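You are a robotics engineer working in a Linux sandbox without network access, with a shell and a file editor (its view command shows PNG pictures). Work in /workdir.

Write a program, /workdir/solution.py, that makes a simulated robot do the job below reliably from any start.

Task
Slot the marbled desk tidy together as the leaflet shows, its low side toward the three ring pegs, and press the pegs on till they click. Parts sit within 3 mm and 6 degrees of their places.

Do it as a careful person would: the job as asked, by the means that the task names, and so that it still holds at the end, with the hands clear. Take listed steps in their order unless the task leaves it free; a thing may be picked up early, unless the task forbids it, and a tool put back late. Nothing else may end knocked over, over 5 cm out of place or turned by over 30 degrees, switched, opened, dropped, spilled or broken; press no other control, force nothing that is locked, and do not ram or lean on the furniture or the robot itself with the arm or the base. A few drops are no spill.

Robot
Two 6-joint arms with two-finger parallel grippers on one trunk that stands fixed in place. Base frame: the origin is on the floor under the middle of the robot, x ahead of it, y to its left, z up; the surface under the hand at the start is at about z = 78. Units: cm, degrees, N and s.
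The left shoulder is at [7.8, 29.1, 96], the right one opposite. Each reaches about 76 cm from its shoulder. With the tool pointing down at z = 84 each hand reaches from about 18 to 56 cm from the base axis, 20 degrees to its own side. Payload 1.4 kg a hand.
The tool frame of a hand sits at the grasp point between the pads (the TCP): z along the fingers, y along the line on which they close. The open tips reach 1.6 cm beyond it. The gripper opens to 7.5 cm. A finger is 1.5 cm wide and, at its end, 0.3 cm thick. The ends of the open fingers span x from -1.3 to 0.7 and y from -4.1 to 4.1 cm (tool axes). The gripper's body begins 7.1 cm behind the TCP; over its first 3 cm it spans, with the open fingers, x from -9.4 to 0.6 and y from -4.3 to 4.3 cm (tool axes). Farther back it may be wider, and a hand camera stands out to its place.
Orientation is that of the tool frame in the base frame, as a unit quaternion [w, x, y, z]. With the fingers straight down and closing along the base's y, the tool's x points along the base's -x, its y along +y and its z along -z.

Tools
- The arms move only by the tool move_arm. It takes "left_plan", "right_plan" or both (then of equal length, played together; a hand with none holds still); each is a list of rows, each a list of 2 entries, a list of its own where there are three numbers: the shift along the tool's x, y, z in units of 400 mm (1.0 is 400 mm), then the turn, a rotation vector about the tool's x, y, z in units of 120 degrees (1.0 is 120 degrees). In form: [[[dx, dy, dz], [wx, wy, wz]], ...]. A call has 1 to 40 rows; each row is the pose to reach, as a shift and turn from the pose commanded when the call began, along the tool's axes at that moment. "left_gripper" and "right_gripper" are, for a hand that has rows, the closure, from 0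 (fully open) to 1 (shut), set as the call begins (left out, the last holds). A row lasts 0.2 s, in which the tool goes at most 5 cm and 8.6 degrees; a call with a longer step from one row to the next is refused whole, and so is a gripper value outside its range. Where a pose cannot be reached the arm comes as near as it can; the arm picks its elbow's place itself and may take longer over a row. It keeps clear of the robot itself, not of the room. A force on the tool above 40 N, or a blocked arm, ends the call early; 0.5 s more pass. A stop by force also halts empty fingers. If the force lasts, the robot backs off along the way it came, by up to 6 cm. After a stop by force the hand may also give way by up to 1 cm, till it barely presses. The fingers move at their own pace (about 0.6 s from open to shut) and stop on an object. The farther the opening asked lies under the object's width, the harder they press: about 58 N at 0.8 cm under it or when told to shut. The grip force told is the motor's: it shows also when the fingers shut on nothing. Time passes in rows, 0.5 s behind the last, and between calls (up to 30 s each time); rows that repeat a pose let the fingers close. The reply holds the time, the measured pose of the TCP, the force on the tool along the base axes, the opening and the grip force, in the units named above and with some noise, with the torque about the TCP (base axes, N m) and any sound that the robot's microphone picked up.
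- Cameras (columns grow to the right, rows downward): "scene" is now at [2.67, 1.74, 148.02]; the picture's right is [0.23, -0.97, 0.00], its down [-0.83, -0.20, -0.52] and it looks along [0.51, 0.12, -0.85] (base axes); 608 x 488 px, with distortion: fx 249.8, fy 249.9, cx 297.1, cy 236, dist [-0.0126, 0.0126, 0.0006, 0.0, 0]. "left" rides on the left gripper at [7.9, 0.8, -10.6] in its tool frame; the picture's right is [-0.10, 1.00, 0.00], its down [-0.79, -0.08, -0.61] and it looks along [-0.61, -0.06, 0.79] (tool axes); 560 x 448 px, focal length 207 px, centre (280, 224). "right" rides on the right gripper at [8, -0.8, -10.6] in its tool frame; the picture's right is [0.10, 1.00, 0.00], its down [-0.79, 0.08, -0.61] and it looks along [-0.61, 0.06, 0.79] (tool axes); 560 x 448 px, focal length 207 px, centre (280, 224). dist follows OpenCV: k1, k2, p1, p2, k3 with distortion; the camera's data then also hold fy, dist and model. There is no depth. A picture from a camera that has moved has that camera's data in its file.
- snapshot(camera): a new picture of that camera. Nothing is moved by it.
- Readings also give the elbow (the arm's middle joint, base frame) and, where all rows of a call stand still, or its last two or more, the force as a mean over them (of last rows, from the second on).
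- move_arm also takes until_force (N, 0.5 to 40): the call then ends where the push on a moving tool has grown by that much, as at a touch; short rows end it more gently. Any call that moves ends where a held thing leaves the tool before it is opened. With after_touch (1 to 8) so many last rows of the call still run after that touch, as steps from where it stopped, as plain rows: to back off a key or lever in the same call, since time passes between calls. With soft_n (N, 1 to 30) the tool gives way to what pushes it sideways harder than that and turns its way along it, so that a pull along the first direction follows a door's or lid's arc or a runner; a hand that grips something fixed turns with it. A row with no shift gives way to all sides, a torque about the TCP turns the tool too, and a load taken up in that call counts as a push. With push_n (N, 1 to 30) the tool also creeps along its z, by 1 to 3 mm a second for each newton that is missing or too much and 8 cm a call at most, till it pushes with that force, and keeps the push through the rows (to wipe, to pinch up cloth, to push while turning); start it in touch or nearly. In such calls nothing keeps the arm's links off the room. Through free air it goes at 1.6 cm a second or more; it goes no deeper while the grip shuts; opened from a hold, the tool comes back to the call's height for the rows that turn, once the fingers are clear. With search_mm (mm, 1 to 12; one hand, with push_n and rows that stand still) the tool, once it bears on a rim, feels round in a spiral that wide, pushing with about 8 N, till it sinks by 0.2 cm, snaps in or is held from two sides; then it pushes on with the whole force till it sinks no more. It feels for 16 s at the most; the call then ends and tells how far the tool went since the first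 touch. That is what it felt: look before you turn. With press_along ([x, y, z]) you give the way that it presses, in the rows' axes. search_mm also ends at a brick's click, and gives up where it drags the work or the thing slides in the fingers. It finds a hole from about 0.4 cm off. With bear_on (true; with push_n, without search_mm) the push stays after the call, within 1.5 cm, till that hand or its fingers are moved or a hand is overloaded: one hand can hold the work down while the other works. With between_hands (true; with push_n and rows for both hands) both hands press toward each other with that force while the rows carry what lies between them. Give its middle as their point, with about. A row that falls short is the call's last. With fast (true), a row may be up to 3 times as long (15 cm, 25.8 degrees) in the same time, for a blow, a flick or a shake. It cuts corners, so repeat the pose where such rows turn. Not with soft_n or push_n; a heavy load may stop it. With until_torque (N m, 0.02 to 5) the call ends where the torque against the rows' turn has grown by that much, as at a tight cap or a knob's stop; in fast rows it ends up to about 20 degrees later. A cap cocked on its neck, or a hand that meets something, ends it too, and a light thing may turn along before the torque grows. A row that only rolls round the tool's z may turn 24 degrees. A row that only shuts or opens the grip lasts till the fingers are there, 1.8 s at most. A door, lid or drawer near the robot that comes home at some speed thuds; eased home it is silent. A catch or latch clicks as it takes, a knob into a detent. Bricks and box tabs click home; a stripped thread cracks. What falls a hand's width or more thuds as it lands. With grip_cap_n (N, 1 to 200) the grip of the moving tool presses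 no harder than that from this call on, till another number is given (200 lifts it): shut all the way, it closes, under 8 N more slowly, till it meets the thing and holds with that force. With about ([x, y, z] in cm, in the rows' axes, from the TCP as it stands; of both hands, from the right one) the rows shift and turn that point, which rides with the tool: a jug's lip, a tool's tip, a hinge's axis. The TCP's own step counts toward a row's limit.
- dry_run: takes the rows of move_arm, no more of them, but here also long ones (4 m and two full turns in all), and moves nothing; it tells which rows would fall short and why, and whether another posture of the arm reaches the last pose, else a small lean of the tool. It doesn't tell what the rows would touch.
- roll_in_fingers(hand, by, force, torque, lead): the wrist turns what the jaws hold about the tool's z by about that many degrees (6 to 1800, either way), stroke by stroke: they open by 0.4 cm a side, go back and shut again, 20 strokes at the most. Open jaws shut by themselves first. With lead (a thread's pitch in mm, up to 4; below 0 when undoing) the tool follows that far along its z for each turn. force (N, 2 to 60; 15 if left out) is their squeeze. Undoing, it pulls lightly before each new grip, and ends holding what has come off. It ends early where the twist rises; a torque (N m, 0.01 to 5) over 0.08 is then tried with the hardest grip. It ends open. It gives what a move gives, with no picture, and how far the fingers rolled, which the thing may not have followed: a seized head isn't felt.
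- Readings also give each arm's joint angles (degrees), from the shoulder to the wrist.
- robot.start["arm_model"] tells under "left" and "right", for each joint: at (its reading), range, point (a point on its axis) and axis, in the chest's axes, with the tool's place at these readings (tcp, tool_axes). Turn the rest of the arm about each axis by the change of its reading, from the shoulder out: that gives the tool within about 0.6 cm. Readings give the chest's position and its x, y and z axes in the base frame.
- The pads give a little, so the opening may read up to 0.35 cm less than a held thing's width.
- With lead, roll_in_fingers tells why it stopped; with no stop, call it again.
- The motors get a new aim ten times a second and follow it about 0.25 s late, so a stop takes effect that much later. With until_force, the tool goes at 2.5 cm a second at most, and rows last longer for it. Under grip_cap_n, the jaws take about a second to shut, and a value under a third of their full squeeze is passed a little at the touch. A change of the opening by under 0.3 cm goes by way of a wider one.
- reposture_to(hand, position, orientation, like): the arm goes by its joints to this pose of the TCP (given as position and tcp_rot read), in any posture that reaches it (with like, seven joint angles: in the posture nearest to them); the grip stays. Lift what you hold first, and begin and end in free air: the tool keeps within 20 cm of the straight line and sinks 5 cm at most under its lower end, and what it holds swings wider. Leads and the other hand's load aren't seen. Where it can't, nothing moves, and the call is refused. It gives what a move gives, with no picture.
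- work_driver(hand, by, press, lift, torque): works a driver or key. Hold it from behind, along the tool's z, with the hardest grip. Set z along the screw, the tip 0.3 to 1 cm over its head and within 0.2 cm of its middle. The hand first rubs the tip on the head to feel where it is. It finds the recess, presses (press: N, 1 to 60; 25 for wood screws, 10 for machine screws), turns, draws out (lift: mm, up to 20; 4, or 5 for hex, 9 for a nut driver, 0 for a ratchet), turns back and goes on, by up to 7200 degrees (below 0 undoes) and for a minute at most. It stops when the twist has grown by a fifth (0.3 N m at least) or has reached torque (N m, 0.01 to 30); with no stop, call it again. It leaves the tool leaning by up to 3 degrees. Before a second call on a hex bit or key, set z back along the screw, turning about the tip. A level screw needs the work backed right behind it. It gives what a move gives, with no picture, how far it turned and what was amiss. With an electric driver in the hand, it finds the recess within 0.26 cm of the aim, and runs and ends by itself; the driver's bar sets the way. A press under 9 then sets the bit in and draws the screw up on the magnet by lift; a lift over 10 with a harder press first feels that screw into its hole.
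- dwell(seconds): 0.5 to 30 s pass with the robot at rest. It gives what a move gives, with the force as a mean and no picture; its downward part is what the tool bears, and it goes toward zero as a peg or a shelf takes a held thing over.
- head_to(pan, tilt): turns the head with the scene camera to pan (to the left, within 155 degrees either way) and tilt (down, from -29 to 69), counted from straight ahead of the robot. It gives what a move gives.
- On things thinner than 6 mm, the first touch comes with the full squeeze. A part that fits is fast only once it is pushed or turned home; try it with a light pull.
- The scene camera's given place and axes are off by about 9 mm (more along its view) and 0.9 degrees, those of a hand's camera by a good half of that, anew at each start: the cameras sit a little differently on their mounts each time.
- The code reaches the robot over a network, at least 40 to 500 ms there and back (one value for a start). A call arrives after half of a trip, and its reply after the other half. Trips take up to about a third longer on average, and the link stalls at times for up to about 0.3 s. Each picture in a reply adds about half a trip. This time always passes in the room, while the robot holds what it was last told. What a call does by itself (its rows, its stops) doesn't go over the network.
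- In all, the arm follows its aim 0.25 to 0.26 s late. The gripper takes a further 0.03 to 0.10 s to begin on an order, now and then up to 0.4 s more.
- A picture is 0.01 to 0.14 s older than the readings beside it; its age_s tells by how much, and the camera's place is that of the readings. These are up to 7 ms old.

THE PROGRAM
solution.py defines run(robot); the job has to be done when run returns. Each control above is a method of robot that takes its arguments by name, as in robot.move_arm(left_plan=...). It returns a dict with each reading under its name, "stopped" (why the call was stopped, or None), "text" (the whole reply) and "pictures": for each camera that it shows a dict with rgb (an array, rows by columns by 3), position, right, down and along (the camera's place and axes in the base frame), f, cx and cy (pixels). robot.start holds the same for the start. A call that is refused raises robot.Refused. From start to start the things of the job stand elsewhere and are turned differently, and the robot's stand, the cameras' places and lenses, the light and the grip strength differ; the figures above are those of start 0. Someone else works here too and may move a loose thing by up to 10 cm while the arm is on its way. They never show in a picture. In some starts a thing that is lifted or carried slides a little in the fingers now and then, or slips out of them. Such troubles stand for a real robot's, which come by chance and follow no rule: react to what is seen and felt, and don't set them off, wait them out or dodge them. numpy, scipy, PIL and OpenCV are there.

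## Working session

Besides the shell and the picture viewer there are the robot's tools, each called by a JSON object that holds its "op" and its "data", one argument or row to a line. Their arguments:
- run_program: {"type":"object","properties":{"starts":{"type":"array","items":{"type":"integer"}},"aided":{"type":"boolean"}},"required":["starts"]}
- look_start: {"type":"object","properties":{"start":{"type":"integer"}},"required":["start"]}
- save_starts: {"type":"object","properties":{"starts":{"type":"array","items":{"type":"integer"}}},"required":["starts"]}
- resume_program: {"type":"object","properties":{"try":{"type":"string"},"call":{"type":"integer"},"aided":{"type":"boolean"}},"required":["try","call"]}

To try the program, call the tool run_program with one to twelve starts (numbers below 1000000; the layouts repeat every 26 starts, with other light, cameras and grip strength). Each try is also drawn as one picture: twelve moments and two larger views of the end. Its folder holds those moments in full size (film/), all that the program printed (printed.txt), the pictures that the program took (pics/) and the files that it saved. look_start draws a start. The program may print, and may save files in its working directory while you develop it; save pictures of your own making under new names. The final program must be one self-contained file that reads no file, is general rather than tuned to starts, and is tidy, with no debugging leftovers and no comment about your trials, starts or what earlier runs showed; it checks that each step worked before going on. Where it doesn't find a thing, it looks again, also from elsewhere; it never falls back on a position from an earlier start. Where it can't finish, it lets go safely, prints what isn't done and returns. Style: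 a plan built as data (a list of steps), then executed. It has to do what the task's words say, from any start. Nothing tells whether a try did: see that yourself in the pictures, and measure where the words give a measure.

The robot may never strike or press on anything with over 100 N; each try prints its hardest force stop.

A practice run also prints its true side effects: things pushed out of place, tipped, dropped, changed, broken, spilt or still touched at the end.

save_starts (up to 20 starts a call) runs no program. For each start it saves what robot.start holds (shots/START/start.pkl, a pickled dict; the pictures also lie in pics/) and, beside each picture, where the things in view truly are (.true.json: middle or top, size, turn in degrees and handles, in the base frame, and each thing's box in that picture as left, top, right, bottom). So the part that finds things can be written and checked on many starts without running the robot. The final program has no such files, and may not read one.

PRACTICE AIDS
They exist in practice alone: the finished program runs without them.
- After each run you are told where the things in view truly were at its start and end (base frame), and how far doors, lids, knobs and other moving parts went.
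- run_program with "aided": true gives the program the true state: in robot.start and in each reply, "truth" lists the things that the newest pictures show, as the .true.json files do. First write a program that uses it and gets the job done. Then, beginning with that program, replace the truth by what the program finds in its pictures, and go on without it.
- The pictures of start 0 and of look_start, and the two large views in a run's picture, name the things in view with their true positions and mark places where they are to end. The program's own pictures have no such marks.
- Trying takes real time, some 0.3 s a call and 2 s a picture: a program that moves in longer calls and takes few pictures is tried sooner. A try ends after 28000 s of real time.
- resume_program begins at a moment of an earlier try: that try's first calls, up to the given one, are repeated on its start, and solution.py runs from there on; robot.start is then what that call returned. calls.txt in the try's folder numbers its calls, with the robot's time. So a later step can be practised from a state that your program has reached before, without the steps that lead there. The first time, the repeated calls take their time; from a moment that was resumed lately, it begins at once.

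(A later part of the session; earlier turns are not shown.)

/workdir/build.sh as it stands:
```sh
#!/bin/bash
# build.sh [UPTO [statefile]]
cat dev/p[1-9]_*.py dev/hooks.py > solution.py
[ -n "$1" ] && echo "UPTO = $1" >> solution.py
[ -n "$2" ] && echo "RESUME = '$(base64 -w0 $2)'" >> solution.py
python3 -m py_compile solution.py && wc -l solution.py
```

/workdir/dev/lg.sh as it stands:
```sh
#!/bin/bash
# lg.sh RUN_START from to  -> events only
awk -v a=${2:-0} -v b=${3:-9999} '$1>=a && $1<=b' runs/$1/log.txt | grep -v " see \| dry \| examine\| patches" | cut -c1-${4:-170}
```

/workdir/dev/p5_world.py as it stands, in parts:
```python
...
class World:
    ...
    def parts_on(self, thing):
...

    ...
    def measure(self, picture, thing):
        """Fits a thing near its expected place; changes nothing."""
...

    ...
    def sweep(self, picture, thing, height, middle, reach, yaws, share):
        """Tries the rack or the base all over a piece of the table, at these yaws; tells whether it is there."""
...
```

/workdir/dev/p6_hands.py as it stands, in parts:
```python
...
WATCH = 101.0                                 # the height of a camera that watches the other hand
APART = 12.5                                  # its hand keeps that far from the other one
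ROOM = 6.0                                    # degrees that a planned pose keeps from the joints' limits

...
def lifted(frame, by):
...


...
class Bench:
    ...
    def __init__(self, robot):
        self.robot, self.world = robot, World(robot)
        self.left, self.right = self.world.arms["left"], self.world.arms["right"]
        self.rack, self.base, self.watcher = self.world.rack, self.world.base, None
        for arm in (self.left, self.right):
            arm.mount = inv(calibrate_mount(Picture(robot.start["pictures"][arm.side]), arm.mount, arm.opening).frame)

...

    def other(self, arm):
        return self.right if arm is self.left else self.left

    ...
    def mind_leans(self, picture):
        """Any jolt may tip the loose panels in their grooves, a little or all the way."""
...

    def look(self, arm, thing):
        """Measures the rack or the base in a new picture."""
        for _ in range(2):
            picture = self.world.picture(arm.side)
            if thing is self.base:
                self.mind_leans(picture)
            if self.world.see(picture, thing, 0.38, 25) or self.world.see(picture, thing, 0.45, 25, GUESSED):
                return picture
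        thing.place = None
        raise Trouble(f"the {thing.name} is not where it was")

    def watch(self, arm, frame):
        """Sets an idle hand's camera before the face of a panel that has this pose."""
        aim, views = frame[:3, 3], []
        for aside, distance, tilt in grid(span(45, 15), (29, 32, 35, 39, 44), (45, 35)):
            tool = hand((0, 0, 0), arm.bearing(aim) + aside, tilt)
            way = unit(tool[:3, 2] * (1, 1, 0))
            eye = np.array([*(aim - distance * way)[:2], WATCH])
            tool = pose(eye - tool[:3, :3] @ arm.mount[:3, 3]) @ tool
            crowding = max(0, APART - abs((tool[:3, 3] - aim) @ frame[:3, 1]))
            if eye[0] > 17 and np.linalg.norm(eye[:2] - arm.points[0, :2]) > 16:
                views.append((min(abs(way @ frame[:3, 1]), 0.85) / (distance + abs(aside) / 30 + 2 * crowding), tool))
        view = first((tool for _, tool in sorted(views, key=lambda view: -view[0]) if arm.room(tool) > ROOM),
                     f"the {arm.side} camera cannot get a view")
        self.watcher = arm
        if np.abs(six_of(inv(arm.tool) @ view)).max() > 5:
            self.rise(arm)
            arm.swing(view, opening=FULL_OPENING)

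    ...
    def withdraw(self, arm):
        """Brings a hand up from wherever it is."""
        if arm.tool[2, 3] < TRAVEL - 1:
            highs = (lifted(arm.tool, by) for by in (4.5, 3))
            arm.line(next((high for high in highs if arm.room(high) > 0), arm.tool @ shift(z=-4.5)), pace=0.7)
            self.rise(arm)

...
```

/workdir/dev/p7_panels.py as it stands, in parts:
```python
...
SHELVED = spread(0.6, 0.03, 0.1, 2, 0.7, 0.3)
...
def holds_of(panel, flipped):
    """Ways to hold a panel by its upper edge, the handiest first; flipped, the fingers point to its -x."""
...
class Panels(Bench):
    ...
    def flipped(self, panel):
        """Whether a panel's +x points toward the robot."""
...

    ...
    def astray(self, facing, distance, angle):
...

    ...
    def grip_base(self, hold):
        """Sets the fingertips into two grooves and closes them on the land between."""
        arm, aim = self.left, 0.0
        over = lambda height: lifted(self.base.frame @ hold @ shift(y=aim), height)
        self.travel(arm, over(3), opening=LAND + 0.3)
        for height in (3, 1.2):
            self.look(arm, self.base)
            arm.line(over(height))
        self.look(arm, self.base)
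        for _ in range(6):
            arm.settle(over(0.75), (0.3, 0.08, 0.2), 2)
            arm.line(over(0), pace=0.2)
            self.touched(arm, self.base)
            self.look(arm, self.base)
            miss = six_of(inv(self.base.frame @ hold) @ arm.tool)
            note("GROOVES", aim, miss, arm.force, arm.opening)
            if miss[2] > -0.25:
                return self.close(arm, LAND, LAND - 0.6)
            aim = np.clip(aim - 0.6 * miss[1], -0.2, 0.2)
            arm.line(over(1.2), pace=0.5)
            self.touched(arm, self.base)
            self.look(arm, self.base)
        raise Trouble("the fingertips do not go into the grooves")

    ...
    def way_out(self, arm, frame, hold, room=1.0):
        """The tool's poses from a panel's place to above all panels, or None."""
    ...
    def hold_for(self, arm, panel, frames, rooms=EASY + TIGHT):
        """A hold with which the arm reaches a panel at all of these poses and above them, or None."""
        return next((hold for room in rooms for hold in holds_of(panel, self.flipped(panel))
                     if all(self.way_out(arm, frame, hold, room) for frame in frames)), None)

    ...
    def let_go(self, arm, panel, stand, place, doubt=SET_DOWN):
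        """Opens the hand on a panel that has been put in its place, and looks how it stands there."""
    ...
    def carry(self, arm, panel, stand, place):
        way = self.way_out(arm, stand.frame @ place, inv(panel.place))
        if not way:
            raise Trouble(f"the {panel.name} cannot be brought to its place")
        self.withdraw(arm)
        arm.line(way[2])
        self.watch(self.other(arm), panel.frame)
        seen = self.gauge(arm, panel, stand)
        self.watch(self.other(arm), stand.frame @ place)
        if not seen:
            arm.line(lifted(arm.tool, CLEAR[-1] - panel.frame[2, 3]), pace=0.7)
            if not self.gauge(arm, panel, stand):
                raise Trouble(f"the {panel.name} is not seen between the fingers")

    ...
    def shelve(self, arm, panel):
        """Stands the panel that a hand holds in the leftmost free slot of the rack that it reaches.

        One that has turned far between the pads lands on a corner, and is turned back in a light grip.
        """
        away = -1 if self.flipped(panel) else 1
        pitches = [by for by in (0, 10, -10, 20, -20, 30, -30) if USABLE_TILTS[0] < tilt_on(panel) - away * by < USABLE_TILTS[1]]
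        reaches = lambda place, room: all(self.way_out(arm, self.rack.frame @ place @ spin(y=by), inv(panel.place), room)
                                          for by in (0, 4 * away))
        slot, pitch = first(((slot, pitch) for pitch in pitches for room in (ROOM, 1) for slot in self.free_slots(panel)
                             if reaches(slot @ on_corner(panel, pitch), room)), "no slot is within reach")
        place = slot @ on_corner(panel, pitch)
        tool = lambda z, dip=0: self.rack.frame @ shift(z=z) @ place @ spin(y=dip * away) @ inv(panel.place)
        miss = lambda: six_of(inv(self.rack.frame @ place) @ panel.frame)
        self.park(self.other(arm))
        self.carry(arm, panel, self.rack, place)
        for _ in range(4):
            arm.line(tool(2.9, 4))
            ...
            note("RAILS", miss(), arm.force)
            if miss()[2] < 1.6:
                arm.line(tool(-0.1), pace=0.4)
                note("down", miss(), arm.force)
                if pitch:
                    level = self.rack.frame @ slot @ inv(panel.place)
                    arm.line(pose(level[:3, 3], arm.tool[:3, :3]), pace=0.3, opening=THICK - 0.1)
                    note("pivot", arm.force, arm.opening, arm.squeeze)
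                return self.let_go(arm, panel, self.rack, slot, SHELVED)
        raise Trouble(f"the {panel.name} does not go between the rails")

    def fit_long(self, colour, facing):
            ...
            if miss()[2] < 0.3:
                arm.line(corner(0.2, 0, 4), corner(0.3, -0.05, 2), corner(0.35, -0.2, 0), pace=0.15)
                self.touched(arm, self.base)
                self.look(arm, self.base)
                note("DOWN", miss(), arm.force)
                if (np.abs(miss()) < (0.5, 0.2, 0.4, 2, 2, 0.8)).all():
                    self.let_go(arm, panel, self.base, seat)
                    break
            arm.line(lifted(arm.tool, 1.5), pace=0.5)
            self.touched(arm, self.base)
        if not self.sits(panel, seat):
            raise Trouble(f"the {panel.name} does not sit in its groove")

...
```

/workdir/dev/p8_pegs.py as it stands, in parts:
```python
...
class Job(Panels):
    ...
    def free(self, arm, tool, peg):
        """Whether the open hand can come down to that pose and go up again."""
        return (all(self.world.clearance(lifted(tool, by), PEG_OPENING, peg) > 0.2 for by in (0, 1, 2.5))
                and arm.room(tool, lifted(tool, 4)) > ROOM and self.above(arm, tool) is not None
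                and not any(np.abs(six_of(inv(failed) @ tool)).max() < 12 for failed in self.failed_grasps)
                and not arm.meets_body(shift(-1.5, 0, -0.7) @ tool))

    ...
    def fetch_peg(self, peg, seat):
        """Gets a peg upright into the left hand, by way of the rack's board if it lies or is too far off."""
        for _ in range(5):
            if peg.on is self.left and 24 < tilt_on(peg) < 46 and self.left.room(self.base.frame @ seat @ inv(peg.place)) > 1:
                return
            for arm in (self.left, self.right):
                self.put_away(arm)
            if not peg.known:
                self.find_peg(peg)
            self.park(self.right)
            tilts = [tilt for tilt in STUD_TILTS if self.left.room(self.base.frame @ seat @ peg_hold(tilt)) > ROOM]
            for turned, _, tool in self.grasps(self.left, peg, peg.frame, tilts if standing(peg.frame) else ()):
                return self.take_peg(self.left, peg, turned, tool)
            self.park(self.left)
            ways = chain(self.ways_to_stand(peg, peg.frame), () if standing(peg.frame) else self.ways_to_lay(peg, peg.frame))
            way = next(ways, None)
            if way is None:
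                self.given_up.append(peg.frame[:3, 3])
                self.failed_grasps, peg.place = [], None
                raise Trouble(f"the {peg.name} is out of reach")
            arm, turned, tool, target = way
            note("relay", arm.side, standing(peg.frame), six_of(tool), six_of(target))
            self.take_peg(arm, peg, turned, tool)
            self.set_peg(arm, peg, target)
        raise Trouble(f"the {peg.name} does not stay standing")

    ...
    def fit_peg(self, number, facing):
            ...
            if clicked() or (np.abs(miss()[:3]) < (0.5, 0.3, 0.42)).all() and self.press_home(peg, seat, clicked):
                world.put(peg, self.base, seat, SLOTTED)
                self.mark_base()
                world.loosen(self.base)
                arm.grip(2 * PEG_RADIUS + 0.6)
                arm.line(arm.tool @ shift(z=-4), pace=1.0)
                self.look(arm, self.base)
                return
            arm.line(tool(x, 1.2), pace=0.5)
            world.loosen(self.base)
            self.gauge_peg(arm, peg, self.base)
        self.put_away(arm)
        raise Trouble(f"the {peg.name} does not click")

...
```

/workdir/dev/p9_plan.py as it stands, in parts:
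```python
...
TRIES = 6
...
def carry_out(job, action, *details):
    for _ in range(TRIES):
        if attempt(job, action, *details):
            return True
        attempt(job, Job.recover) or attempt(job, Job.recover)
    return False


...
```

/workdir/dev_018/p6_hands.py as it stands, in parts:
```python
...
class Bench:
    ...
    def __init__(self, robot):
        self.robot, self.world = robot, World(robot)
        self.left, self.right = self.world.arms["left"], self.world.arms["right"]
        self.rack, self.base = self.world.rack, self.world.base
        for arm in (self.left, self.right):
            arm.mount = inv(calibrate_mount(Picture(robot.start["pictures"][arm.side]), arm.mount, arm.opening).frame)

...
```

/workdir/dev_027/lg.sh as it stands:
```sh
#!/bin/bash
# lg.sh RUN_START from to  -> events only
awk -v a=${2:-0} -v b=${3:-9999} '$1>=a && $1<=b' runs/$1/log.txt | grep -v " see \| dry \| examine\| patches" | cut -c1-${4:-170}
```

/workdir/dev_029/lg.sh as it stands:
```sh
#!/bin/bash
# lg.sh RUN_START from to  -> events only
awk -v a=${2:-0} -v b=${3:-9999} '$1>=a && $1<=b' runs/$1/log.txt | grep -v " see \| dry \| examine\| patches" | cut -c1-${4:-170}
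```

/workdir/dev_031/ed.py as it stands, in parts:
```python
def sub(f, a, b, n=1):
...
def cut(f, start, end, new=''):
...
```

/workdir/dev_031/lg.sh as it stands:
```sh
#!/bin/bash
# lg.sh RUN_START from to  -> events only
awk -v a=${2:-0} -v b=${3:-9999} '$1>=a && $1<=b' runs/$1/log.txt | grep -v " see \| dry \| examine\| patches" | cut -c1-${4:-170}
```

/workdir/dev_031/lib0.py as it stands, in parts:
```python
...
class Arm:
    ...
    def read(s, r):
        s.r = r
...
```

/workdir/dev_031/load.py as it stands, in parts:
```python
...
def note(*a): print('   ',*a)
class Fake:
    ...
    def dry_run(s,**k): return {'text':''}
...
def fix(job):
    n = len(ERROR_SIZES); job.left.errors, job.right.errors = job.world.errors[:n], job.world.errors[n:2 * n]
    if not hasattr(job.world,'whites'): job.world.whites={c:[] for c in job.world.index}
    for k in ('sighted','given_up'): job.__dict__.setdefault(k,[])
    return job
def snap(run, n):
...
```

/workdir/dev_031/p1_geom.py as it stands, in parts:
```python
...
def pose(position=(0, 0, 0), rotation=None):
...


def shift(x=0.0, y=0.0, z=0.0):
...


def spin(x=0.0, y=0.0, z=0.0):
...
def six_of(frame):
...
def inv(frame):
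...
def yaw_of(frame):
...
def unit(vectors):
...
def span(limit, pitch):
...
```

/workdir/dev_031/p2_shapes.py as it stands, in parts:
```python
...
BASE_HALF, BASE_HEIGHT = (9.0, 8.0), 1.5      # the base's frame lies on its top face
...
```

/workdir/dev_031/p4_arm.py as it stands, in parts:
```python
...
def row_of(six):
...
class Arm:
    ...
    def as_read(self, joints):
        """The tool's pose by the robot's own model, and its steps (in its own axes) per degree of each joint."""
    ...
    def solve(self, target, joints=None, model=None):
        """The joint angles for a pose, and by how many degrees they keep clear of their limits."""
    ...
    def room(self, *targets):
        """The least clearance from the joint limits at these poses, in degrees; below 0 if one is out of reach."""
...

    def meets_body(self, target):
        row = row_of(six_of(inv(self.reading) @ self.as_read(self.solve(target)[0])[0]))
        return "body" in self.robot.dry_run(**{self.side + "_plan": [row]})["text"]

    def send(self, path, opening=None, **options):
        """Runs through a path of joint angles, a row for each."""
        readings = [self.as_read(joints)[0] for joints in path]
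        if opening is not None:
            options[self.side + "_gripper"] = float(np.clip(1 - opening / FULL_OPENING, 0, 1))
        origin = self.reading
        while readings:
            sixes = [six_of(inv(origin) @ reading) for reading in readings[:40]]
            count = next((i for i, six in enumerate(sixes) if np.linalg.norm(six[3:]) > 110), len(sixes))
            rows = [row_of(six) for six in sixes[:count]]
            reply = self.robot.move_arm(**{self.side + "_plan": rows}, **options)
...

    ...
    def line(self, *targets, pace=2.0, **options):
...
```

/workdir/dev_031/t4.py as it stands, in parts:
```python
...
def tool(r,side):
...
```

```bash
cd /workdir; cp -r dev dev_038; cat dev/ed.py; cat > /tmp/e.py <<'E'
exec(open('dev/ed.py').read())
# arm: general dry run
cut('p4','    def meets_body(self, target):','    def send(self, path','''    def meets_robot(self, *targets):
        """Whether the arm would meet the robot's body or the other arm at one of these poses."""
        rows = [row_of(six_of(inv(self.reading) @ self.as_read(self.solve(target)[0])[0])) for target in targets]
        return "would meet" in self.robot.dry_run(**{self.side + "_plan": rows})["text"]

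''')
sub('p8','arm.meets_body(','arm.meets_robot(')
sub('p6','''APART = 12.5                                  # its hand keeps that far from the other one
''','''APART = (12.5, 16.0, 20.0)                    # its hand keeps that far from the other one; the best view first
''')
sub('p6','''        self.rack, self.base, self.watcher = self.world.rack, self.world.base, None
''','''        self.rack, self.base = self.world.rack, self.world.base
        self.watcher, self.setbacks = None, 0
''')
sub('p6','''    def other(self, arm):''','''    def varied(self, options):
        """The options in another order, if the step in hand keeps going wrong."""
        skipped = self.setbacks - self.setbacks % 2
        return options[skipped:] + options[:skipped]

    def other(self, arm):''')
sub('p6','''    def look(self, arm, thing):''','''    def mind_move(self, picture):
        """Someone may have moved the base: if it fits poorly, a place nearby that fits clearly better is taken."""
        world, frame = self.world, self.base.frame
        share = world.measure(picture, self.base).share
        if share < (0.58 if world.parts_on(self.base) and not self.setbacks else 0.78):
            if world.sweep(picture, self.base, BASE_HEIGHT, frame[:2, 3], (10, 10), yaw_of(frame) + span(25, 5), max(share + 0.18, 0.58)):
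                note("MOVED", share, six_of(inv(frame) @ self.base.frame))

    def look(self, arm, thing):''')
sub('p6','''                self.mind_leans(picture)
''','''                self.mind_move(picture)
                self.mind_leans(picture)
''')
sub('p6','def watch(self, arm, frame):','def watch(self, arm, frame, apart=APART[0]):')
sub('p6','max(0, APART - abs(','max(0, apart - abs(')
sub('p6','''            highs = (lifted(arm.tool, by) for by in (4.5, 3))
            arm.line(next((high for high in highs if arm.room(high) > 0), arm.tool @ shift(z=-4.5)), pace=0.7)
''','''            highs = (lifted(arm.tool, 4.5), lifted(arm.tool, 3), arm.tool @ shift(z=-4.5), lifted(arm.tool, 1.5))
            arm.line(next((high for high in highs if arm.room(high) > 0), arm.tool), pace=0.7)
''')
sub('p7','''        for _ in range(5):
            if not self.astray(facing, 3, 8):''','''        holds = self.varied(holds)
        for _ in range(5):
            if not self.astray(facing, 3, 8):''')
sub('p7','''            arm.line(over(1.2), pace=0.5)
''','''            arm.line(lifted(arm.tool, 1.7), pace=0.5)
''')
sub('p7','for hold in holds_of(panel, self.flipped(panel))','for hold in self.varied(holds_of(panel, self.flipped(panel)))')
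sub('p7','''        self.watch(self.other(arm), stand.frame @ place)
''','''        nearer = pose(unit(self.other(arm).tool[:3, 3] - way[0][:3, 3]))
        for apart in APART[self.setbacks // 2:]:
            self.watch(self.other(arm), stand.frame @ place, apart)
            if not arm.meets_robot(*(nearer @ lifted(way[0], by) for by in (6, 3, 0))):
                break
''')
sub('p7','''        reaches = lambda place, room: all(self.way_out(arm, self.rack.frame @ place @ spin(y=by), inv(panel.place), room)
                                          for by in (0, 4 * away))
''','''        reaches = lambda place, room: (self.way_out(arm, self.rack.frame @ place, inv(panel.place), room) and
                                       arm.room(self.rack.frame @ shift(z=2.9) @ place @ spin(y=4 * away) @ inv(panel.place)) > room)
''')
sub('p7','''                return self.let_go(arm, panel, self.rack, slot, SHELVED)
''','''                return self.let_go(arm, panel, self.rack, slot, SHELVED)
            arm.line(lifted(arm.tool, 1), pace=0.5)
''')
sub('p8','''            arm.line(tool(x, 1.2), pace=0.5)
''','''            arm.line(lifted(arm.tool, 1.5), pace=0.5)
''')
sub('p9','''    for _ in range(TRIES):
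''','''    for job.setbacks in range(TRIES):
''')
E
python3 /tmp/e.py; sed -i "s/for k in ('sighted','given_up'): job.__dict__.setdefault(k,\[\])/for k in ('sighted','given_up'): job.__dict__.setdefault(k,[])\n    job.__dict__.setdefault('setbacks',0)/" dev/load.py
cat > /tmp/s.py <<'E'
exec(open('dev/load.py').read())
for run,n in [('038_start173',42),('038_start173',44),('038_start173',49),('038_start173',12),('038_start170',222),('038_start171',536),('038_start171',603),('038_start167',168)]:
    job,p=snap(run,n); job.setbacks=1
    t=time.time(); job.mind_move(p); print(run,n,'%.1f s'%(time.time()-t), job.base.frame[:3,3], job.world.measure(p,job.base).share)
E
python3 /tmp/s.py
```

```text
def sub(f, a, b, n=1):
    import glob; f=glob.glob(f'/workdir/dev/{f}_*.py')[0]
    s=open(f).read(); assert s.count(a)>=1, (f,a); s=s.replace(a,b) if n==0 else s.replace(a,b,n); open(f,'w').write(s)
def cut(f, start, end, new=''):
    import glob; f=glob.glob(f'/workdir/dev/{f}_*.py')[0]
    s=open(f).read(); i=s.index(start); j=s.index(end,i) if end else len(s); open(f,'w').write(s[:i]+new+s[j:])
    choose left base [('0.91', 345), ('0.73', 309), ('0.68', 310), ('0.98', 368), ('0.91', 345), ('0.67', 207)] [47.44  8.74 79.5 ] 160.26167436232745
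    MOVED 0.2853333333333333 [ 0.05  2.81  0.03 -0.17  0.08  1.07]
038_start173 42 2.1 s [50.2   7.61 79.52] 0.9787234042553191
    choose left base [('0.96', 479), ('0.81', 452), ('0.96', 479), ('0.96', 479), ('0.54', 249), ('0.72', 299)] [50.31  7.81 79.5 ] 161.26949664584683
    MOVED 0.5414847161572053 [ 0.18  4.11 -0.04 -0.25 -0.01  0.29]
038_start173 44 3.7 s [50.32  7.72 79.51] 0.96
    choose left base [('0.91', 417), ('0.90', 402), ('0.80', 395), ('0.90', 402), ('0.74', 285), ('0.48', 218)] [50.17  7.96 79.5 ] 161.5543491427973
    MOVED 0.4801762114537445 [ 0.05  4.21 -0.05  0.15 -0.12  0.02]
038_start173 49 4.2 s [50.29  7.73 79.49] 0.9100877192982456
038_start173 12 0.4 s [51.57 10.85 79.5 ] 0.8761061946902655
    choose right base [('0.74', 177), ('0.34', 100), ('0.27', 81), ('0.21', 71), ('0.73', 175), ('0.35', 72)] [43.23 22.27 79.5 ] 125.20377047245307
038_start170 222 2.3 s [43.23 22.27 79.49] 0.7364016736401674
    choose left base [('0.69', 194), ('0.41', 135), ('0.35', 100), ('0.41', 137), ('0.22', 73), ('0.69', 193)] [48.36 14.18 79.5 ] -140.0434337999123
038_start171 536 3.0 s [48.36 14.18 79.47] 0.6821428571428572
    choose left base [('0.70', 178), ('0.41', 126), ('0.34', 88), ('0.39', 121), ('0.40', 125), ('0.70', 178)] [48.29 14.1  79.5 ] -140.24464971651472
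038_start171 603 3.1 s [48.29 14.1  79.47] 0.6953125
038_start167 168 0.6 s [44.13 35.93 79.48] 0.7905882352941176
```

```bash
cd /workdir; ./build.sh; python3 -m pyflakes solution.py 2>/dev/null | head; python3 -c "import ast;ast.parse(open('solution.py').read())"
```

```text
2144 solution.py
```

{"op": "run_program", "data": {
  "starts": [168,170,173,180,182,184,187,188,189,190,197,201]
}}

```text
start 168: the program ran to its end; ended at 1242 s after 674 calls; force stops 0; side effects: none; picture: runs/039_start168/film.png
truly, at the start (base frame, cm): tidy base middle [47.5, 26.2, 79.1], turned 148.0 degrees; long panel middle [48.1, -6.8, 81.7], turned -2.0 degrees; long panel middle [47.8, -15.6, 82.5], turned -2.0 degrees; long panel middle [48.3, 1.9, 83.2], turned -2.0 degrees; cross panel middle [48.4, 6.3, 83.1], turned -2.0 degrees; cross panel middle [48.2, -2.5, 83.1], turned -2.0 degrees; cross panel middle [47.9, -11.2, 83.1], turned 178.0 degrees; cross panel middle [47.7, -20.0, 83.1], turned -2.0 degrees; ring peg middle [60.0, -22.0, 79.1], turned 127.0 degrees; ring peg middle [59.6, -14.0, 79.1], turned -104.0 degrees; ring peg middle [52.9, -25.7, 80.0], turned 72.0 degrees; panel board middle [48.0, -9.4, 79.4], turned -92.0 degrees; dial middle [62.5, -61.0, 82.8], turned to 0.0 degrees (shut 0.0, open 355.0); kitchen timer middle [62.5, -61.0, 79.7], turned -90.0 degrees
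truly, at the end (base frame, cm): tidy base middle [47.9, 23.6, 79.1], turned -127.0 degrees; long panel middle [45.5, 25.4, 81.7], turned 53.0 degrees; long panel middle [48.9, 22.9, 82.5], turned 53.0 degrees; long panel middle [52.2, 20.4, 83.2], turned 53.0 degrees; cross panel middle [50.2, 24.6, 83.8], turned -37.0 degrees; cross panel middle [44.9, 17.6, 83.8], turned -37.0 degrees; cross panel middle [47.6, 21.1, 83.8], turned -37.0 degrees; cross panel middle [52.9, 28.2, 83.8], turned -37.0 degrees; ring peg middle [45.6, 30.8, 80.7], turned 137.0 degrees; ring peg middle [43.0, 27.3, 80.8], turned -75.0 degrees; ring peg middle [40.4, 23.7, 80.7], turned 112.0 degrees; panel board middle [48.2, -9.6, 79.4], turned -92.0 degrees; dial middle [62.5, -61.0, 82.8], turned to 0.0 degrees (shut 0.0, open 355.0); kitchen timer middle [62.5, -61.0, 79.7], turned -90.0 degrees
truly, parts that move: dial turns from 0 (shut) to 355 (open) degrees: 0 at the start, 0 to 0 on the way, 0 at the end
  the yellow panel is out of reach
  the yellow panel is out of reach
done 674

start 170: the program ran to its end; ended at 885 s after 581 calls; force stops 0; side effects: none; picture: runs/039_start170/film.png
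truly, at the start (base frame, cm): tidy base middle [42.4, 21.8, 79.1], turned 167.0 degrees; long panel middle [44.3, -9.1, 81.7], turned 2.0 degrees; long panel middle [44.6, -17.8, 82.5], turned 2.0 degrees; long panel middle [44.0, -0.3, 83.2], turned 2.0 degrees; cross panel middle [43.8, 4.1, 83.1], turned 2.0 degrees; cross panel middle [44.1, -4.7, 83.1], turned 2.0 degrees; cross panel middle [44.4, -13.4, 83.1], turned -178.0 degrees; cross panel middle [44.7, -22.2, 83.1], turned 2.0 degrees; ring peg middle [31.7, -7.0, 79.1], turned 50.0 degrees; ring peg middle [55.4, -13.7, 78.9], turned -84.0 degrees; ring peg middle [30.5, -20.0, 79.1], turned -75.0 degrees; panel board middle [44.3, -11.6, 79.4], turned -88.0 degrees; dial middle [57.5, -66.0, 82.8], turned to 0.0 degrees (shut 0.0, open 355.0); rose charm middle [66.5, 6.5, 78.5], turned -90.0 degrees; bottle top middle [60.2, 34.9, 79.1], turned -67.0 degrees; heart charm middle [65.1, 1.1, 78.5], turned -90.0 degrees
truly, at the end (base frame, cm): tidy base middle [42.2, 20.9, 79.1], turned -131.0 degrees; long panel middle [40.0, 22.9, 81.7], turned 49.0 degrees; long panel middle [43.1, 20.2, 82.5], turned 49.0 degrees; long panel middle [46.3, 17.4, 83.2], turned 49.0 degrees; cross panel middle [44.6, 21.8, 83.8], turned -41.0 degrees; cross panel middle [38.8, 15.2, 83.8], turned -41.0 degrees; cross panel middle [41.7, 18.5, 83.8], turned -41.0 degrees; cross panel middle [47.5, 25.1, 83.8], turned -41.0 degrees; ring peg middle [34.7, 21.6, 80.7], turned 66.0 degrees; ring peg middle [37.6, 25.0, 80.7], turned 15.0 degrees; ring peg middle [40.5, 28.3, 80.7], turned -55.0 degrees; panel board middle [44.4, -11.6, 79.4], turned -88.0 degrees; bottle top middle [60.2, 34.9, 79.1], turned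 -67.0 degrees; bottle top middle [60.2, 38.7, 79.1], turned -90.0 degrees; dial middle [57.5, -66.0, 82.8], turned to 0.0 degrees (shut 0.0, open 355.0); bottle top middle [63.8, 34.9, 79.1], turned -21.0 degrees
truly, parts that move: dial turns from 0 (shut) to 355 (open) degrees: 0 at the start, 0 to 0 on the way, 0 at the end
done 581

start 173: the program ran to its end; ended at 1311 s after 738 calls; force stops 0; side effects: none; picture: runs/039_start173/film.png
truly, at the start (base frame, cm): tidy base middle [51.3, 10.6, 79.1], turned 160.0 degrees; long panel middle [50.0, -19.4, 81.7], turned 1.0 degrees; long panel middle [50.2, -28.2, 82.5], turned 1.0 degrees; long panel middle [49.8, -10.6, 83.2], turned 1.0 degrees; cross panel middle [49.7, -6.2, 83.1], turned 1.0 degrees; cross panel middle [49.9, -15.0, 83.1], turned 1.0 degrees; cross panel middle [50.1, -23.8, 83.1], turned -179.0 degrees; cross panel middle [50.3, -32.6, 83.1], turned 1.0 degrees; ring peg middle [36.9, -22.4, 79.1], turned 82.0 degrees; ring peg middle [59.1, -22.7, 80.0], turned 12.0 degrees; ring peg middle [37.6, -30.5, 79.1], turned 0.0 degrees; panel board middle [50.1, -22.0, 79.4], turned -89.0 degrees; baking paper middle [73.0, -29.1, 78.2], its own corners [[60.7, -12.6, 78.5], [60.7, -45.6, 78.0], [85.2, -45.7, 78.2], [85.2, -12.7, 78.6]], 100% lying open
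truly, at the end (base frame, cm): tidy base middle [48.3, 11.2, 79.1], turned -143.0 degrees; long panel middle [46.5, 13.6, 81.7], turned 37.0 degrees; long panel middle [49.1, 10.2, 82.5], turned 37.0 degrees; long panel middle [51.6, 6.9, 83.2], turned 37.0 degrees; cross panel middle [50.8, 11.6, 83.8], turned -53.0 degrees; cross panel middle [43.9, 6.2, 83.8], turned -53.0 degrees; cross panel middle [47.3, 8.9, 83.8], turned -53.0 degrees; cross panel middle [54.4, 14.2, 83.8], turned -53.0 degrees; ring peg middle [48.1, 18.7, 80.8], turned 90.0 degrees; ring peg middle [44.6, 16.1, 80.7], turned 28.0 degrees; ring peg middle [41.1, 13.4, 80.7], turned 22.0 degrees; panel board middle [50.4, -22.2, 79.4], turned -89.0 degrees
  the orange peg does not click
done 738

start 180: the program ran to its end; ended at 948 s after 632 calls; force stops 0; side effects: none; picture: runs/039_start180/film.png
truly, at the start (base frame, cm): tidy base middle [46.9, 29.0, 79.1], turned 151.0 degrees; long panel middle [47.8, -6.5, 81.7], turned 0.0 degrees; long panel middle [47.7, -15.3, 82.5], turned 0.0 degrees; long panel middle [47.9, 2.3, 83.2], turned 0.0 degrees; cross panel middle [47.9, 6.7, 83.1], turned 0.0 degrees; cross panel middle [47.8, -2.1, 83.1], turned 0.0 degrees; cross panel middle [47.8, -10.9, 83.1], turned 180.0 degrees; cross panel middle [47.7, -19.7, 83.1], turned 0.0 degrees; ring peg middle [59.0, -23.0, 78.8], turned -95.0 degrees; ring peg middle [59.2, -5.3, 79.1], turned -149.0 degrees; ring peg middle [35.1, -12.5, 79.1], turned 129.0 degrees; panel board middle [47.8, -9.1, 79.4], turned -90.0 degrees; dial middle [62.5, -61.0, 82.8], turned to 0.0 degrees (shut 0.0, open 355.0); kitchen timer middle [62.5, -61.0, 79.7], turned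 -90.0 degrees
truly, at the end (base frame, cm): tidy base middle [46.9, 23.9, 79.1], turned -128.0 degrees; long panel middle [44.6, 25.7, 81.8], turned 52.0 degrees; long panel middle [47.9, 23.1, 82.5], turned 52.0 degrees; long panel middle [51.2, 20.6, 83.2], turned 52.0 degrees; cross panel middle [49.3, 24.9, 83.8], turned -38.0 degrees; cross panel middle [43.9, 17.9, 83.8], turned -38.0 degrees; cross panel middle [46.6, 21.4, 83.8], turned -38.0 degrees; cross panel middle [52.0, 28.3, 83.8], turned -38.0 degrees; ring peg middle [44.8, 31.1, 80.7], turned 20.0 degrees; ring peg middle [42.1, 27.7, 80.7], turned -130.0 degrees; ring peg middle [39.4, 24.2, 80.8], turned 148.0 degrees; panel board middle [47.8, -9.1, 79.4], turned -90.0 degrees; dial middle [62.5, -61.0, 82.8], turned to 0.0 degrees (shut 0.0, open 355.0); kitchen timer middle [62.5, -61.0, 79.7], turned -90.0 degrees
truly, parts that move: dial turns from 0 (shut) to 355 (open) degrees: 0 at the start, 0 to 0 on the way, 0 at the end
done 632

start 182: the program ran to its end; ended at 656 s after 441 calls; force stops 1, the hardest at 40 N; side effects: none; picture: runs/039_start182/film.png
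truly, at the start (base frame, cm): tidy base middle [48.3, 28.7, 79.2], turned 139.0 degrees; long panel middle [43.5, -0.9, 81.7], turned 0.0 degrees; long panel middle [43.5, -9.7, 82.5], turned 0.0 degrees; long panel middle [43.5, 7.9, 83.2], turned 0.0 degrees; cross panel middle [43.5, 12.3, 83.1], turned 0.0 degrees; cross panel middle [43.5, 3.5, 83.1], turned 0.0 degrees; cross panel middle [43.5, -5.3, 83.1], turned 180.0 degrees; cross panel middle [43.5, -14.1, 83.1], turned 0.0 degrees; ring peg middle [54.5, -8.5, 79.1], turned 50.0 degrees; ring peg middle [31.8, -10.1, 79.1], turned -11.0 degrees; ring peg middle [30.0, -15.4, 79.1], turned 154.0 degrees; panel board middle [43.5, -3.5, 79.4], turned -90.0 degrees; dial middle [57.5, -56.0, 82.8], turned to 0.0 degrees (shut 0.0, open 355.0); kitchen timer middle [57.5, -56.0, 79.7], turned -90.0 degrees; heart charm middle [65.1, 11.1, 78.5], turned -90.0 degrees; rose charm middle [66.5, 16.5, 78.5], turned -90.0 degrees
truly, at the end (base frame, cm): tidy base middle [42.6, 29.4, 79.1], turned -118.0 degrees; long panel middle [40.0, 30.9, 81.7], turned 62.0 degrees; long panel middle [43.7, 28.9, 82.5], turned 62.0 degrees; long panel middle [47.4, 26.9, 83.2], turned 62.0 degrees; cross panel middle [44.8, 30.8, 83.8], turned -29.0 degrees; cross panel middle [40.6, 23.1, 83.8], turned -28.0 degrees; cross panel middle [42.7, 26.9, 83.8], turned -29.0 degrees; cross panel middle [46.9, 34.7, 83.8], turned -28.0 degrees; ring peg middle [39.4, 36.2, 80.7], turned 37.0 degrees; ring peg middle [37.3, 32.3, 80.7], turned 19.0 degrees; ring peg middle [35.2, 28.4, 80.8], turned -172.0 degrees; dial middle [57.5, -56.0, 82.8], turned to 0.0 degrees (shut 0.0, open 355.0); kitchen timer middle [57.5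, -56.0, 79.7], turned -90.0 degrees; panel board middle [43.5, -3.5, 79.4], turned -90.0 degrees; bottle top middle [60.2, 44.9, 79.1], turned -67.0 degrees; bottle top middle [60.2, 48.7, 79.1], turned -90.0 degrees
truly, parts that move: dial turns from 0 (shut) to 355 (open) degrees: 0 at the start, 0 to 0 on the way, 0 at the end; kitchen scale tare button slides from 0 (shut) to 2 (open) mm: -0 at the start, -0 to -0 on the way, -0 at the end
  the left arm was stopped (stopped in row 1 (left hand): the force on the tool passed its limit at 40 N (the readings are from after the stop); the commanded pose is now the measured one)
done 441

start 184: the program ran to its end; ended at 942 s after 653 calls; force stops 0; side effects: none; picture: runs/039_start184/film.png
truly, at the start (base frame, cm): tidy base middle [47.4, 19.5, 79.1], turned 25.0 degrees; long panel middle [49.7, -13.0, 81.7], turned -2.0 degrees; long panel middle [49.4, -21.8, 82.5], turned -2.0 degrees; long panel middle [49.9, -4.2, 83.2], turned -2.0 degrees; cross panel middle [50.0, 0.2, 83.1], turned -2.0 degrees; cross panel middle [49.8, -8.6, 83.1], turned -2.0 degrees; cross panel middle [49.5, -17.4, 83.1], turned 178.0 degrees; cross panel middle [49.3, -26.2, 83.1], turned -2.0 degrees; ring peg middle [36.7, -10.3, 79.1], turned 159.0 degrees; ring peg middle [34.9, -27.9, 79.1], turned -51.0 degrees; ring peg middle [57.4, -29.8, 80.0], turned -73.0 degrees; panel board middle [49.6, -15.6, 79.4], turned -92.0 degrees
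truly, at the end (base frame, cm): tidy base middle [49.5, 17.5, 79.1], turned -134.0 degrees; long panel middle [47.4, 19.5, 81.7], turned 46.0 degrees; long panel middle [50.4, 16.6, 82.5], turned 46.0 degrees; long panel middle [53.4, 13.7, 83.2], turned 46.0 degrees; cross panel middle [51.9, 18.2, 83.8], turned -44.0 degrees; cross panel middle [45.8, 11.9, 83.8], turned -44.0 degrees; cross panel middle [48.9, 15.0, 83.8], turned -44.0 degrees; cross panel middle [55.0, 21.3, 83.8], turned -44.0 degrees; ring peg middle [42.1, 18.6, 80.7], turned 167.0 degrees; ring peg middle [45.1, 21.7, 80.7], turned -21.0 degrees; ring peg middle [48.2, 24.9, 80.7], turned -85.0 degrees; panel board middle [49.7, -15.7, 79.4], turned -92.0 degrees
  the orange peg is not where it was
done 653

start 187: the program ran to its end; ended at 979 s after 632 calls; force stops 0; side effects: none; picture: runs/039_start187/film.png
truly, at the start (base frame, cm): tidy base middle [46.4, 24.6, 79.1], turned 101.0 degrees; long panel middle [48.5, -10.9, 81.7], turned 0.0 degrees; long panel middle [48.5, -19.7, 82.5], turned 0.0 degrees; long panel middle [48.5, -2.1, 83.2], turned 0.0 degrees; cross panel middle [48.5, 2.3, 83.1], turned 0.0 degrees; cross panel middle [48.5, -6.5, 83.1], turned 0.0 degrees; cross panel middle [48.5, -15.3, 83.1], turned 180.0 degrees; cross panel middle [48.5, -24.1, 83.1], turned 0.0 degrees; ring peg middle [59.7, -18.8, 79.1], turned 34.0 degrees; ring peg middle [37.0, -18.8, 79.1], turned 142.0 degrees; ring peg middle [51.4, -27.4, 80.0], turned -76.0 degrees; panel board middle [48.5, -13.5, 79.4], turned -90.0 degrees
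truly, at the end (base frame, cm): tidy base middle [47.6, 19.6, 79.1], turned -134.0 degrees; long panel middle [45.5, 21.6, 81.7], turned 47.0 degrees; long panel middle [48.5, 18.7, 82.5], turned 47.0 degrees; long panel middle [51.5, 15.8, 83.2], turned 47.0 degrees; cross panel middle [50.0, 20.3, 83.8], turned -44.0 degrees; cross panel middle [44.0, 13.9, 83.8], turned -44.0 degrees; cross panel middle [47.0, 17.1, 83.8], turned -44.0 degrees; cross panel middle [53.0, 23.5, 83.8], turned -44.0 degrees; ring peg middle [46.2, 27.0, 80.7], turned 63.0 degrees; ring peg middle [43.2, 23.8, 80.7], turned 177.0 degrees; ring peg middle [40.2, 20.6, 80.8], turned -40.0 degrees; panel board middle [48.7, -13.4, 79.4], turned -90.0 degrees; bottle top middle [65.2, 34.9, 79.1], turned -67.0 degrees
  the purple peg is not where it was
done 632

start 188: the program ran to its end; ended at 1034 s after 735 calls; force stops 0; side effects: none; picture: runs/039_start188/film.png
truly, at the start (base frame, cm): tidy base middle [49.6, 13.5, 79.1], turned -26.0 degrees; long panel middle [47.3, -18.5, 81.7], turned -3.0 degrees; long panel middle [46.9, -27.2, 82.5], turned -3.0 degrees; long panel middle [47.7, -9.7, 83.2], turned -3.0 degrees; cross panel middle [47.9, -5.3, 83.1], turned -3.0 degrees; cross panel middle [47.5, -14.1, 83.1], turned -3.0 degrees; cross panel middle [47.1, -22.9, 83.1], turned 177.0 degrees; cross panel middle [46.7, -31.6, 83.1], turned -3.0 degrees; ring peg middle [43.6, -35.3, 80.0], turned -8.0 degrees; ring peg middle [59.6, -22.9, 79.1], turned 110.0 degrees; ring peg middle [37.7, -32.3, 80.0], turned 175.0 degrees; panel board middle [47.2, -21.1, 79.4], turned -93.0 degrees
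truly, at the end (base frame, cm): tidy base middle [47.9, 11.6, 79.1], turned -141.0 degrees; long panel middle [46.0, 13.9, 81.7], turned 39.0 degrees; long panel middle [48.7, 10.6, 82.5], turned 39.0 degrees; long panel middle [51.3, 7.4, 83.2], turned 39.0 degrees; cross panel middle [50.4, 12.0, 83.8], turned -51.0 degrees; cross panel middle [43.5, 6.5, 83.8], turned -51.0 degrees; cross panel middle [47.0, 9.2, 83.8], turned -51.0 degrees; cross panel middle [53.8, 14.7, 83.8], turned -51.0 degrees; ring peg middle [40.7, 13.6, 80.7], turned 4.0 degrees; ring peg middle [44.1, 16.3, 80.7], turned 106.0 degrees; ring peg middle [47.5, 19.1, 80.7], turned -175.0 degrees; panel board middle [47.2, -20.9, 79.4], turned -93.0 degrees
done 735

start 189: the program ran to its end; ended at 1065 s after 705 calls; force stops 0; side effects: none; picture: runs/039_start189/film.png
truly, at the start (base frame, cm): tidy base middle [47.2, 21.4, 79.1], turned 153.0 degrees; long panel middle [48.5, -10.9, 81.7], turned 0.0 degrees; long panel middle [48.5, -19.7, 82.5], turned 0.0 degrees; long panel middle [48.5, -2.1, 83.2], turned 0.0 degrees; cross panel middle [48.5, 2.3, 83.1], turned 0.0 degrees; cross panel middle [48.5, -6.5, 83.1], turned 0.0 degrees; cross panel middle [48.5, -15.3, 83.1], turned 180.0 degrees; cross panel middle [48.5, -24.1, 83.1], turned 0.0 degrees; ring peg middle [35.8, -12.0, 79.1], turned 9.0 degrees; ring peg middle [37.5, -21.4, 79.1], turned -164.0 degrees; ring peg middle [37.4, -28.7, 79.1], turned 104.0 degrees; panel board middle [48.5, -13.5, 79.4], turned -90.0 degrees
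truly, at the end (base frame, cm): tidy base middle [47.6, 19.7, 79.1], turned -132.0 degrees; long panel middle [45.4, 21.7, 81.7], turned 48.0 degrees; long panel middle [48.5, 18.8, 82.5], turned 48.0 degrees; long panel middle [51.7, 16.1, 83.2], turned 48.0 degrees; cross panel middle [50.0, 20.5, 83.8], turned -41.0 degrees; cross panel middle [44.1, 13.9, 83.8], turned -42.0 degrees; cross panel middle [47.1, 17.2, 83.8], turned -42.0 degrees; cross panel middle [52.9, 23.8, 83.8], turned -42.0 degrees; ring peg middle [40.1, 20.4, 80.7], turned 23.0 degrees; ring peg middle [43.0, 23.7, 80.7], turned -141.0 degrees; ring peg middle [46.0, 27.0, 80.7], turned 140.0 degrees; panel board middle [48.6, -13.4, 79.4], turned -90.0 degrees
  the orange peg does not click
done 705

start 190: the program ran to its end; ended at 1062 s after 649 calls; force stops 0; side effects: none; picture: runs/039_start190/film.png
truly, at the start (base frame, cm): tidy base middle [45.3, 12.4, 79.1], turned 113.0 degrees; long panel middle [42.4, -19.1, 81.7], turned 2.0 degrees; long panel middle [42.7, -27.9, 82.5], turned 2.0 degrees; long panel middle [42.0, -10.3, 83.2], turned 2.0 degrees; cross panel middle [41.9, -5.9, 83.1], turned 2.0 degrees; cross panel middle [42.2, -14.7, 83.1], turned 2.0 degrees; cross panel middle [42.5, -23.5, 83.1], turned -178.0 degrees; cross panel middle [42.8, -32.3, 83.1], turned 2.0 degrees; ring peg middle [54.1, -13.2, 79.1], turned 105.0 degrees; ring peg middle [34.4, -24.4, 80.0], turned 125.0 degrees; ring peg middle [50.9, -21.9, 80.0], turned -45.0 degrees; panel board middle [42.5, -21.7, 79.4], turned -88.0 degrees; dial middle [57.5, -71.0, 82.8], turned to 0.0 degrees (shut 0.0, open 355.0)
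truly, at the end (base frame, cm): tidy base middle [41.3, 10.8, 79.1], turned -146.0 degrees; long panel middle [39.6, 13.2, 81.7], turned 34.0 degrees; long panel middle [42.0, 9.7, 82.5], turned 34.0 degrees; long panel middle [44.3, 6.3, 83.2], turned 34.0 degrees; cross panel middle [43.8, 10.9, 83.8], turned -56.0 degrees; cross panel middle [36.5, 6.0, 83.8], turned -56.0 degrees; cross panel middle [40.1, 8.5, 83.8], turned -56.0 degrees; cross panel middle [47.5, 13.4, 83.8], turned -56.0 degrees; ring peg middle [41.6, 18.3, 80.7], turned 119.0 degrees; ring peg middle [37.9, 15.9, 80.7], turned 131.0 degrees; ring peg middle [34.3, 13.4, 80.7], turned -47.0 degrees; panel board middle [42.5, -21.7, 79.4], turned -88.0 degrees; bottle top middle [60.2, 29.9, 79.1], turned -67.0 degrees; rose charm middle [66.5, 1.5, 78.5], turned -90.0 degrees; heart charm middle [65.1, -3.9, 78.5], turned -90.0 degrees; baking paper middle [68.0, -29.1, 78.2], its own corners [[55.7, -12.6, 78.5], [55.7, -45.6, 78.0], [80.2, -45.7, 78.2], [80.2, -12.7, 78.6]], 100% lying open
truly, parts that move: dial turns from 0 (shut) to 355 (open) degrees: 0 at the start, 0 to 0 on the way, 0 at the end
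  the teal panel sticks on its way down
done 649

start 197: the program ran to its end; ended at 1065 s after 664 calls; force stops 0; side effects: none; picture: runs/039_start197/film.png
truly, at the start (base frame, cm): tidy base middle [46.4, 18.7, 79.1], turned -106.0 degrees; long panel middle [49.6, -16.1, 81.7], turned 1.0 degrees; long panel middle [49.8, -24.9, 82.5], turned 1.0 degrees; long panel middle [49.4, -7.3, 83.2], turned 1.0 degrees; cross panel middle [49.3, -2.9, 83.1], turned 1.0 degrees; cross panel middle [49.5, -11.7, 83.1], turned 1.0 degrees; cross panel middle [49.7, -20.5, 83.1], turned -179.0 degrees; cross panel middle [49.9, -29.3, 83.1], turned 1.0 degrees; ring peg middle [58.3, -12.3, 80.0], turned 130.0 degrees; ring peg middle [35.9, -16.0, 79.1], turned -139.0 degrees; ring peg middle [36.2, -32.3, 79.1], turned 151.0 degrees; panel board middle [49.7, -18.7, 79.4], turned -89.0 degrees
truly, at the end (base frame, cm): tidy base middle [47.9, 14.3, 79.1], turned -139.0 degrees; long panel middle [46.0, 16.5, 81.7], turned 41.0 degrees; long panel middle [48.7, 13.4, 82.5], turned 41.0 degrees; long panel middle [51.5, 10.2, 83.2], turned 41.0 degrees; cross panel middle [50.4, 14.8, 83.8], turned -49.0 degrees; cross panel middle [43.8, 9.0, 83.8], turned -49.0 degrees; cross panel middle [47.1, 11.9, 83.8], turned -49.0 degrees; cross panel middle [53.7, 17.7, 83.8], turned -49.0 degrees; ring peg middle [40.6, 15.9, 80.7], turned 141.0 degrees; ring peg middle [43.9, 18.8, 80.7], turned -131.0 degrees; ring peg middle [47.2, 21.7, 80.7], turned 157.0 degrees; panel board middle [49.7, -18.7, 79.4], turned -89.0 degrees
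done 664

start 201: the program ran to its end; ended at 820 s after 561 calls; force stops 0; side effects: none; picture: runs/039_start201/film.png
truly, at the start (base frame, cm): tidy base middle [41.1, 39.8, 79.1], turned 57.0 degrees; long panel middle [42.7, 4.0, 81.7], turned -3.0 degrees; long panel middle [42.3, -4.8, 82.5], turned -3.0 degrees; long panel middle [43.2, 12.8, 83.2], turned -3.0 degrees; cross panel middle [43.4, 17.2, 83.1], turned -3.0 degrees; cross panel middle [43.0, 8.4, 83.1], turned -3.0 degrees; cross panel middle [42.5, -0.4, 83.1], turned 177.0 degrees; cross panel middle [42.1, -9.2, 83.1], turned -3.0 degrees; ring peg middle [31.1, 2.3, 78.8], turned 89.0 degrees; ring peg middle [54.1, 4.2, 79.1], turned -83.0 degrees; ring peg middle [38.5, -15.2, 80.0], turned 13.0 degrees; panel board middle [42.6, 1.4, 79.4], turned -93.0 degrees; dial middle [57.5, -51.0, 82.8], turned to 0.0 degrees (shut 0.0, open 355.0); kitchen timer middle [57.5, -51.0, 79.7], turned -90.0 degrees; kitchen scale tare button middle [63.9, -52.0, 79.9], slid to -0.0 (shut 0.0, open 0.2); heart charm middle [65.1, 16.1, 78.5], turned -90.0 degrees
truly, at the end (base frame, cm): tidy base middle [43.4, 34.7, 79.1], turned -111.0 degrees; long panel middle [40.7, 35.7, 81.7], turned 69.0 degrees; long panel middle [44.6, 34.2, 82.5], turned 69.0 degrees; long panel middle [48.5, 32.7, 83.2], turned 69.0 degrees; cross panel middle [45.4, 36.2, 83.8], turned -21.0 degrees; cross panel middle [42.2, 28.1, 83.8], turned -21.0 degrees; cross panel middle [43.8, 32.2, 83.8], turned -21.0 degrees; cross panel middle [47.0, 40.3, 83.8], turned -21.0 degrees; ring peg middle [39.3, 41.0, 80.7], turned 61.0 degrees; ring peg middle [37.7, 36.9, 80.7], turned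 -77.0 degrees; ring peg middle [36.1, 32.8, 80.8], turned 46.0 degrees; dial middle [57.5, -51.0, 82.8], turned to 0.0 degrees (shut 0.0, open 355.0); kitchen timer middle [57.5, -51.0, 79.7], turned -90.0 degrees; panel board middle [42.6, 1.4, 79.4], turned -93.0 degrees; kitchen scale tare button middle [63.9, -52.0, 79.9], slid to -0.0 (shut 0.0, open 0.2); bottle top middle [60.2, 49.9, 79.1], turned -67.0 degrees
truly, parts that move: dial turns from 0 (shut) to 355 (open) degrees: 0 at the start, 0 to 0 on the way, 0 at the end; kitchen scale tare button slides from 0 (shut) to 2 (open) mm: -0 at the start, -0 to -0 on the way, -0 at the end
done 561
```

```bash
cd /workdir; cp -r dev dev_039; grep -H "TROUBLE\|MOVED" runs/039_start*/log.txt | cut -c1-150; n=$(grep TROUBLE runs/039_start182/log.txt | head -1 | awk '{print $1}'); dev/lg.sh 039_start182 $((n-25)) $((n+25)) 200; grep -c . runs/039_start*/log.txt; grep -h "real time" runs/039_start*/log.txt
```

```text
runs/039_start168/log.txt: 90  157 TROUBLE the yellow panel is out of reach 
runs/039_start168/log.txt:119  205 TROUBLE the yellow panel is out of reach 
runs/039_start173/log.txt:710 1257 TROUBLE the orange peg does not click 
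runs/039_start182/log.txt:355  532 TROUBLE the left arm was stopped (stopped in row 1 (left hand): the force on the tool passed its limit at 40 N (the
runs/039_start184/log.txt:484  705 TROUBLE the orange peg is not where it was 
runs/039_start187/log.txt:519  798 TROUBLE the purple peg is not where it was 
runs/039_start188/log.txt:  7   13 MOVED 0.33698030634573306 [-3.92  3.58  0.01  0.1   0.23  0.65]
runs/039_start188/log.txt:  9   20 MOVED 0.008456659619450317 [-1.48  1.5  -0.02 -0.03 -0.11 -0.88]
runs/039_start189/log.txt:544  826 TROUBLE the orange peg does not click 
runs/039_start190/log.txt:311  502 TROUBLE the teal panel sticks on its way down 
336  507 SURPRISE [-0.06  0.06 -0.24  0.17  0.02  0.  ]
340  511 gripped 1.6 57.5 [ 2.1 -2.4  1.1]
351  526 hover [ 0.11 -0.03  0.84 -0.23  0.08 -0.12]
353  528 touch [ 0.19 -0.04  0.2   0.14 -0.25  0.44] [0.4 2.6 4.1]
354  532    REPLY None ['heard: snap']
354  532 pressed 10 [-10.5  -0.8  19. ]
355  532    REPLY stopped in row 1 (left hand): the force on the tool passed its limit at 40 N (the readings are from after the stop); the commanded pose is now the measured one ['stopped in row 1 (le
355  532 TROUBLE the left arm was stopped (stopped in row 1 (left hand): the force on the tool passed its limit at 40 N (the readings are from after the stop); the commanded pose is now the measured o
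357  536 ===== 9 fit_peg [1, -25]
366  551 choose right purple peg [('1.00', 30)] [30.84 -9.5  78.  ] 0.0
378  567 gripped 1.7 57.6 [-1.4  1.9  0.8]
runs/039_start168/log.txt:567
runs/039_start170/log.txt:500
runs/039_start173/log.txt:615
runs/039_start180/log.txt:528
runs/039_start182/log.txt:393
runs/039_start184/log.txt:549
runs/039_start187/log.txt:515
runs/039_start188/log.txt:578
runs/039_start189/log.txt:582
runs/039_start190/log.txt:562
runs/039_start197/log.txt:546
runs/039_start201/log.txt:471
674 1242 real time 2770.448233127594 cpu 200.590967544
581  885 real time 2133.3646504879 cpu 160.306708427
738 1311 real time 3085.7744891643524 cpu 208.307250364
632  948 real time 2282.961571931839 cpu 163.708901432
441  656 real time 1836.7076616287231 cpu 148.20911888
653  942 real time 2301.8573179244995 cpu 198.405510184
632  979 real time 2285.6140551567078 cpu 173.557712061
735 1034 real time 2625.914395093918 cpu 211.885378759
705 1065 real time 2603.6798424720764 cpu 190.485296717
649 1062 real time 2564.6528737545013 cpu 213.685239708
664 1065 real time 2466.3714060783386 cpu 189.421483111
561  820 real time 2139.831652402878 cpu 168.356883301
```

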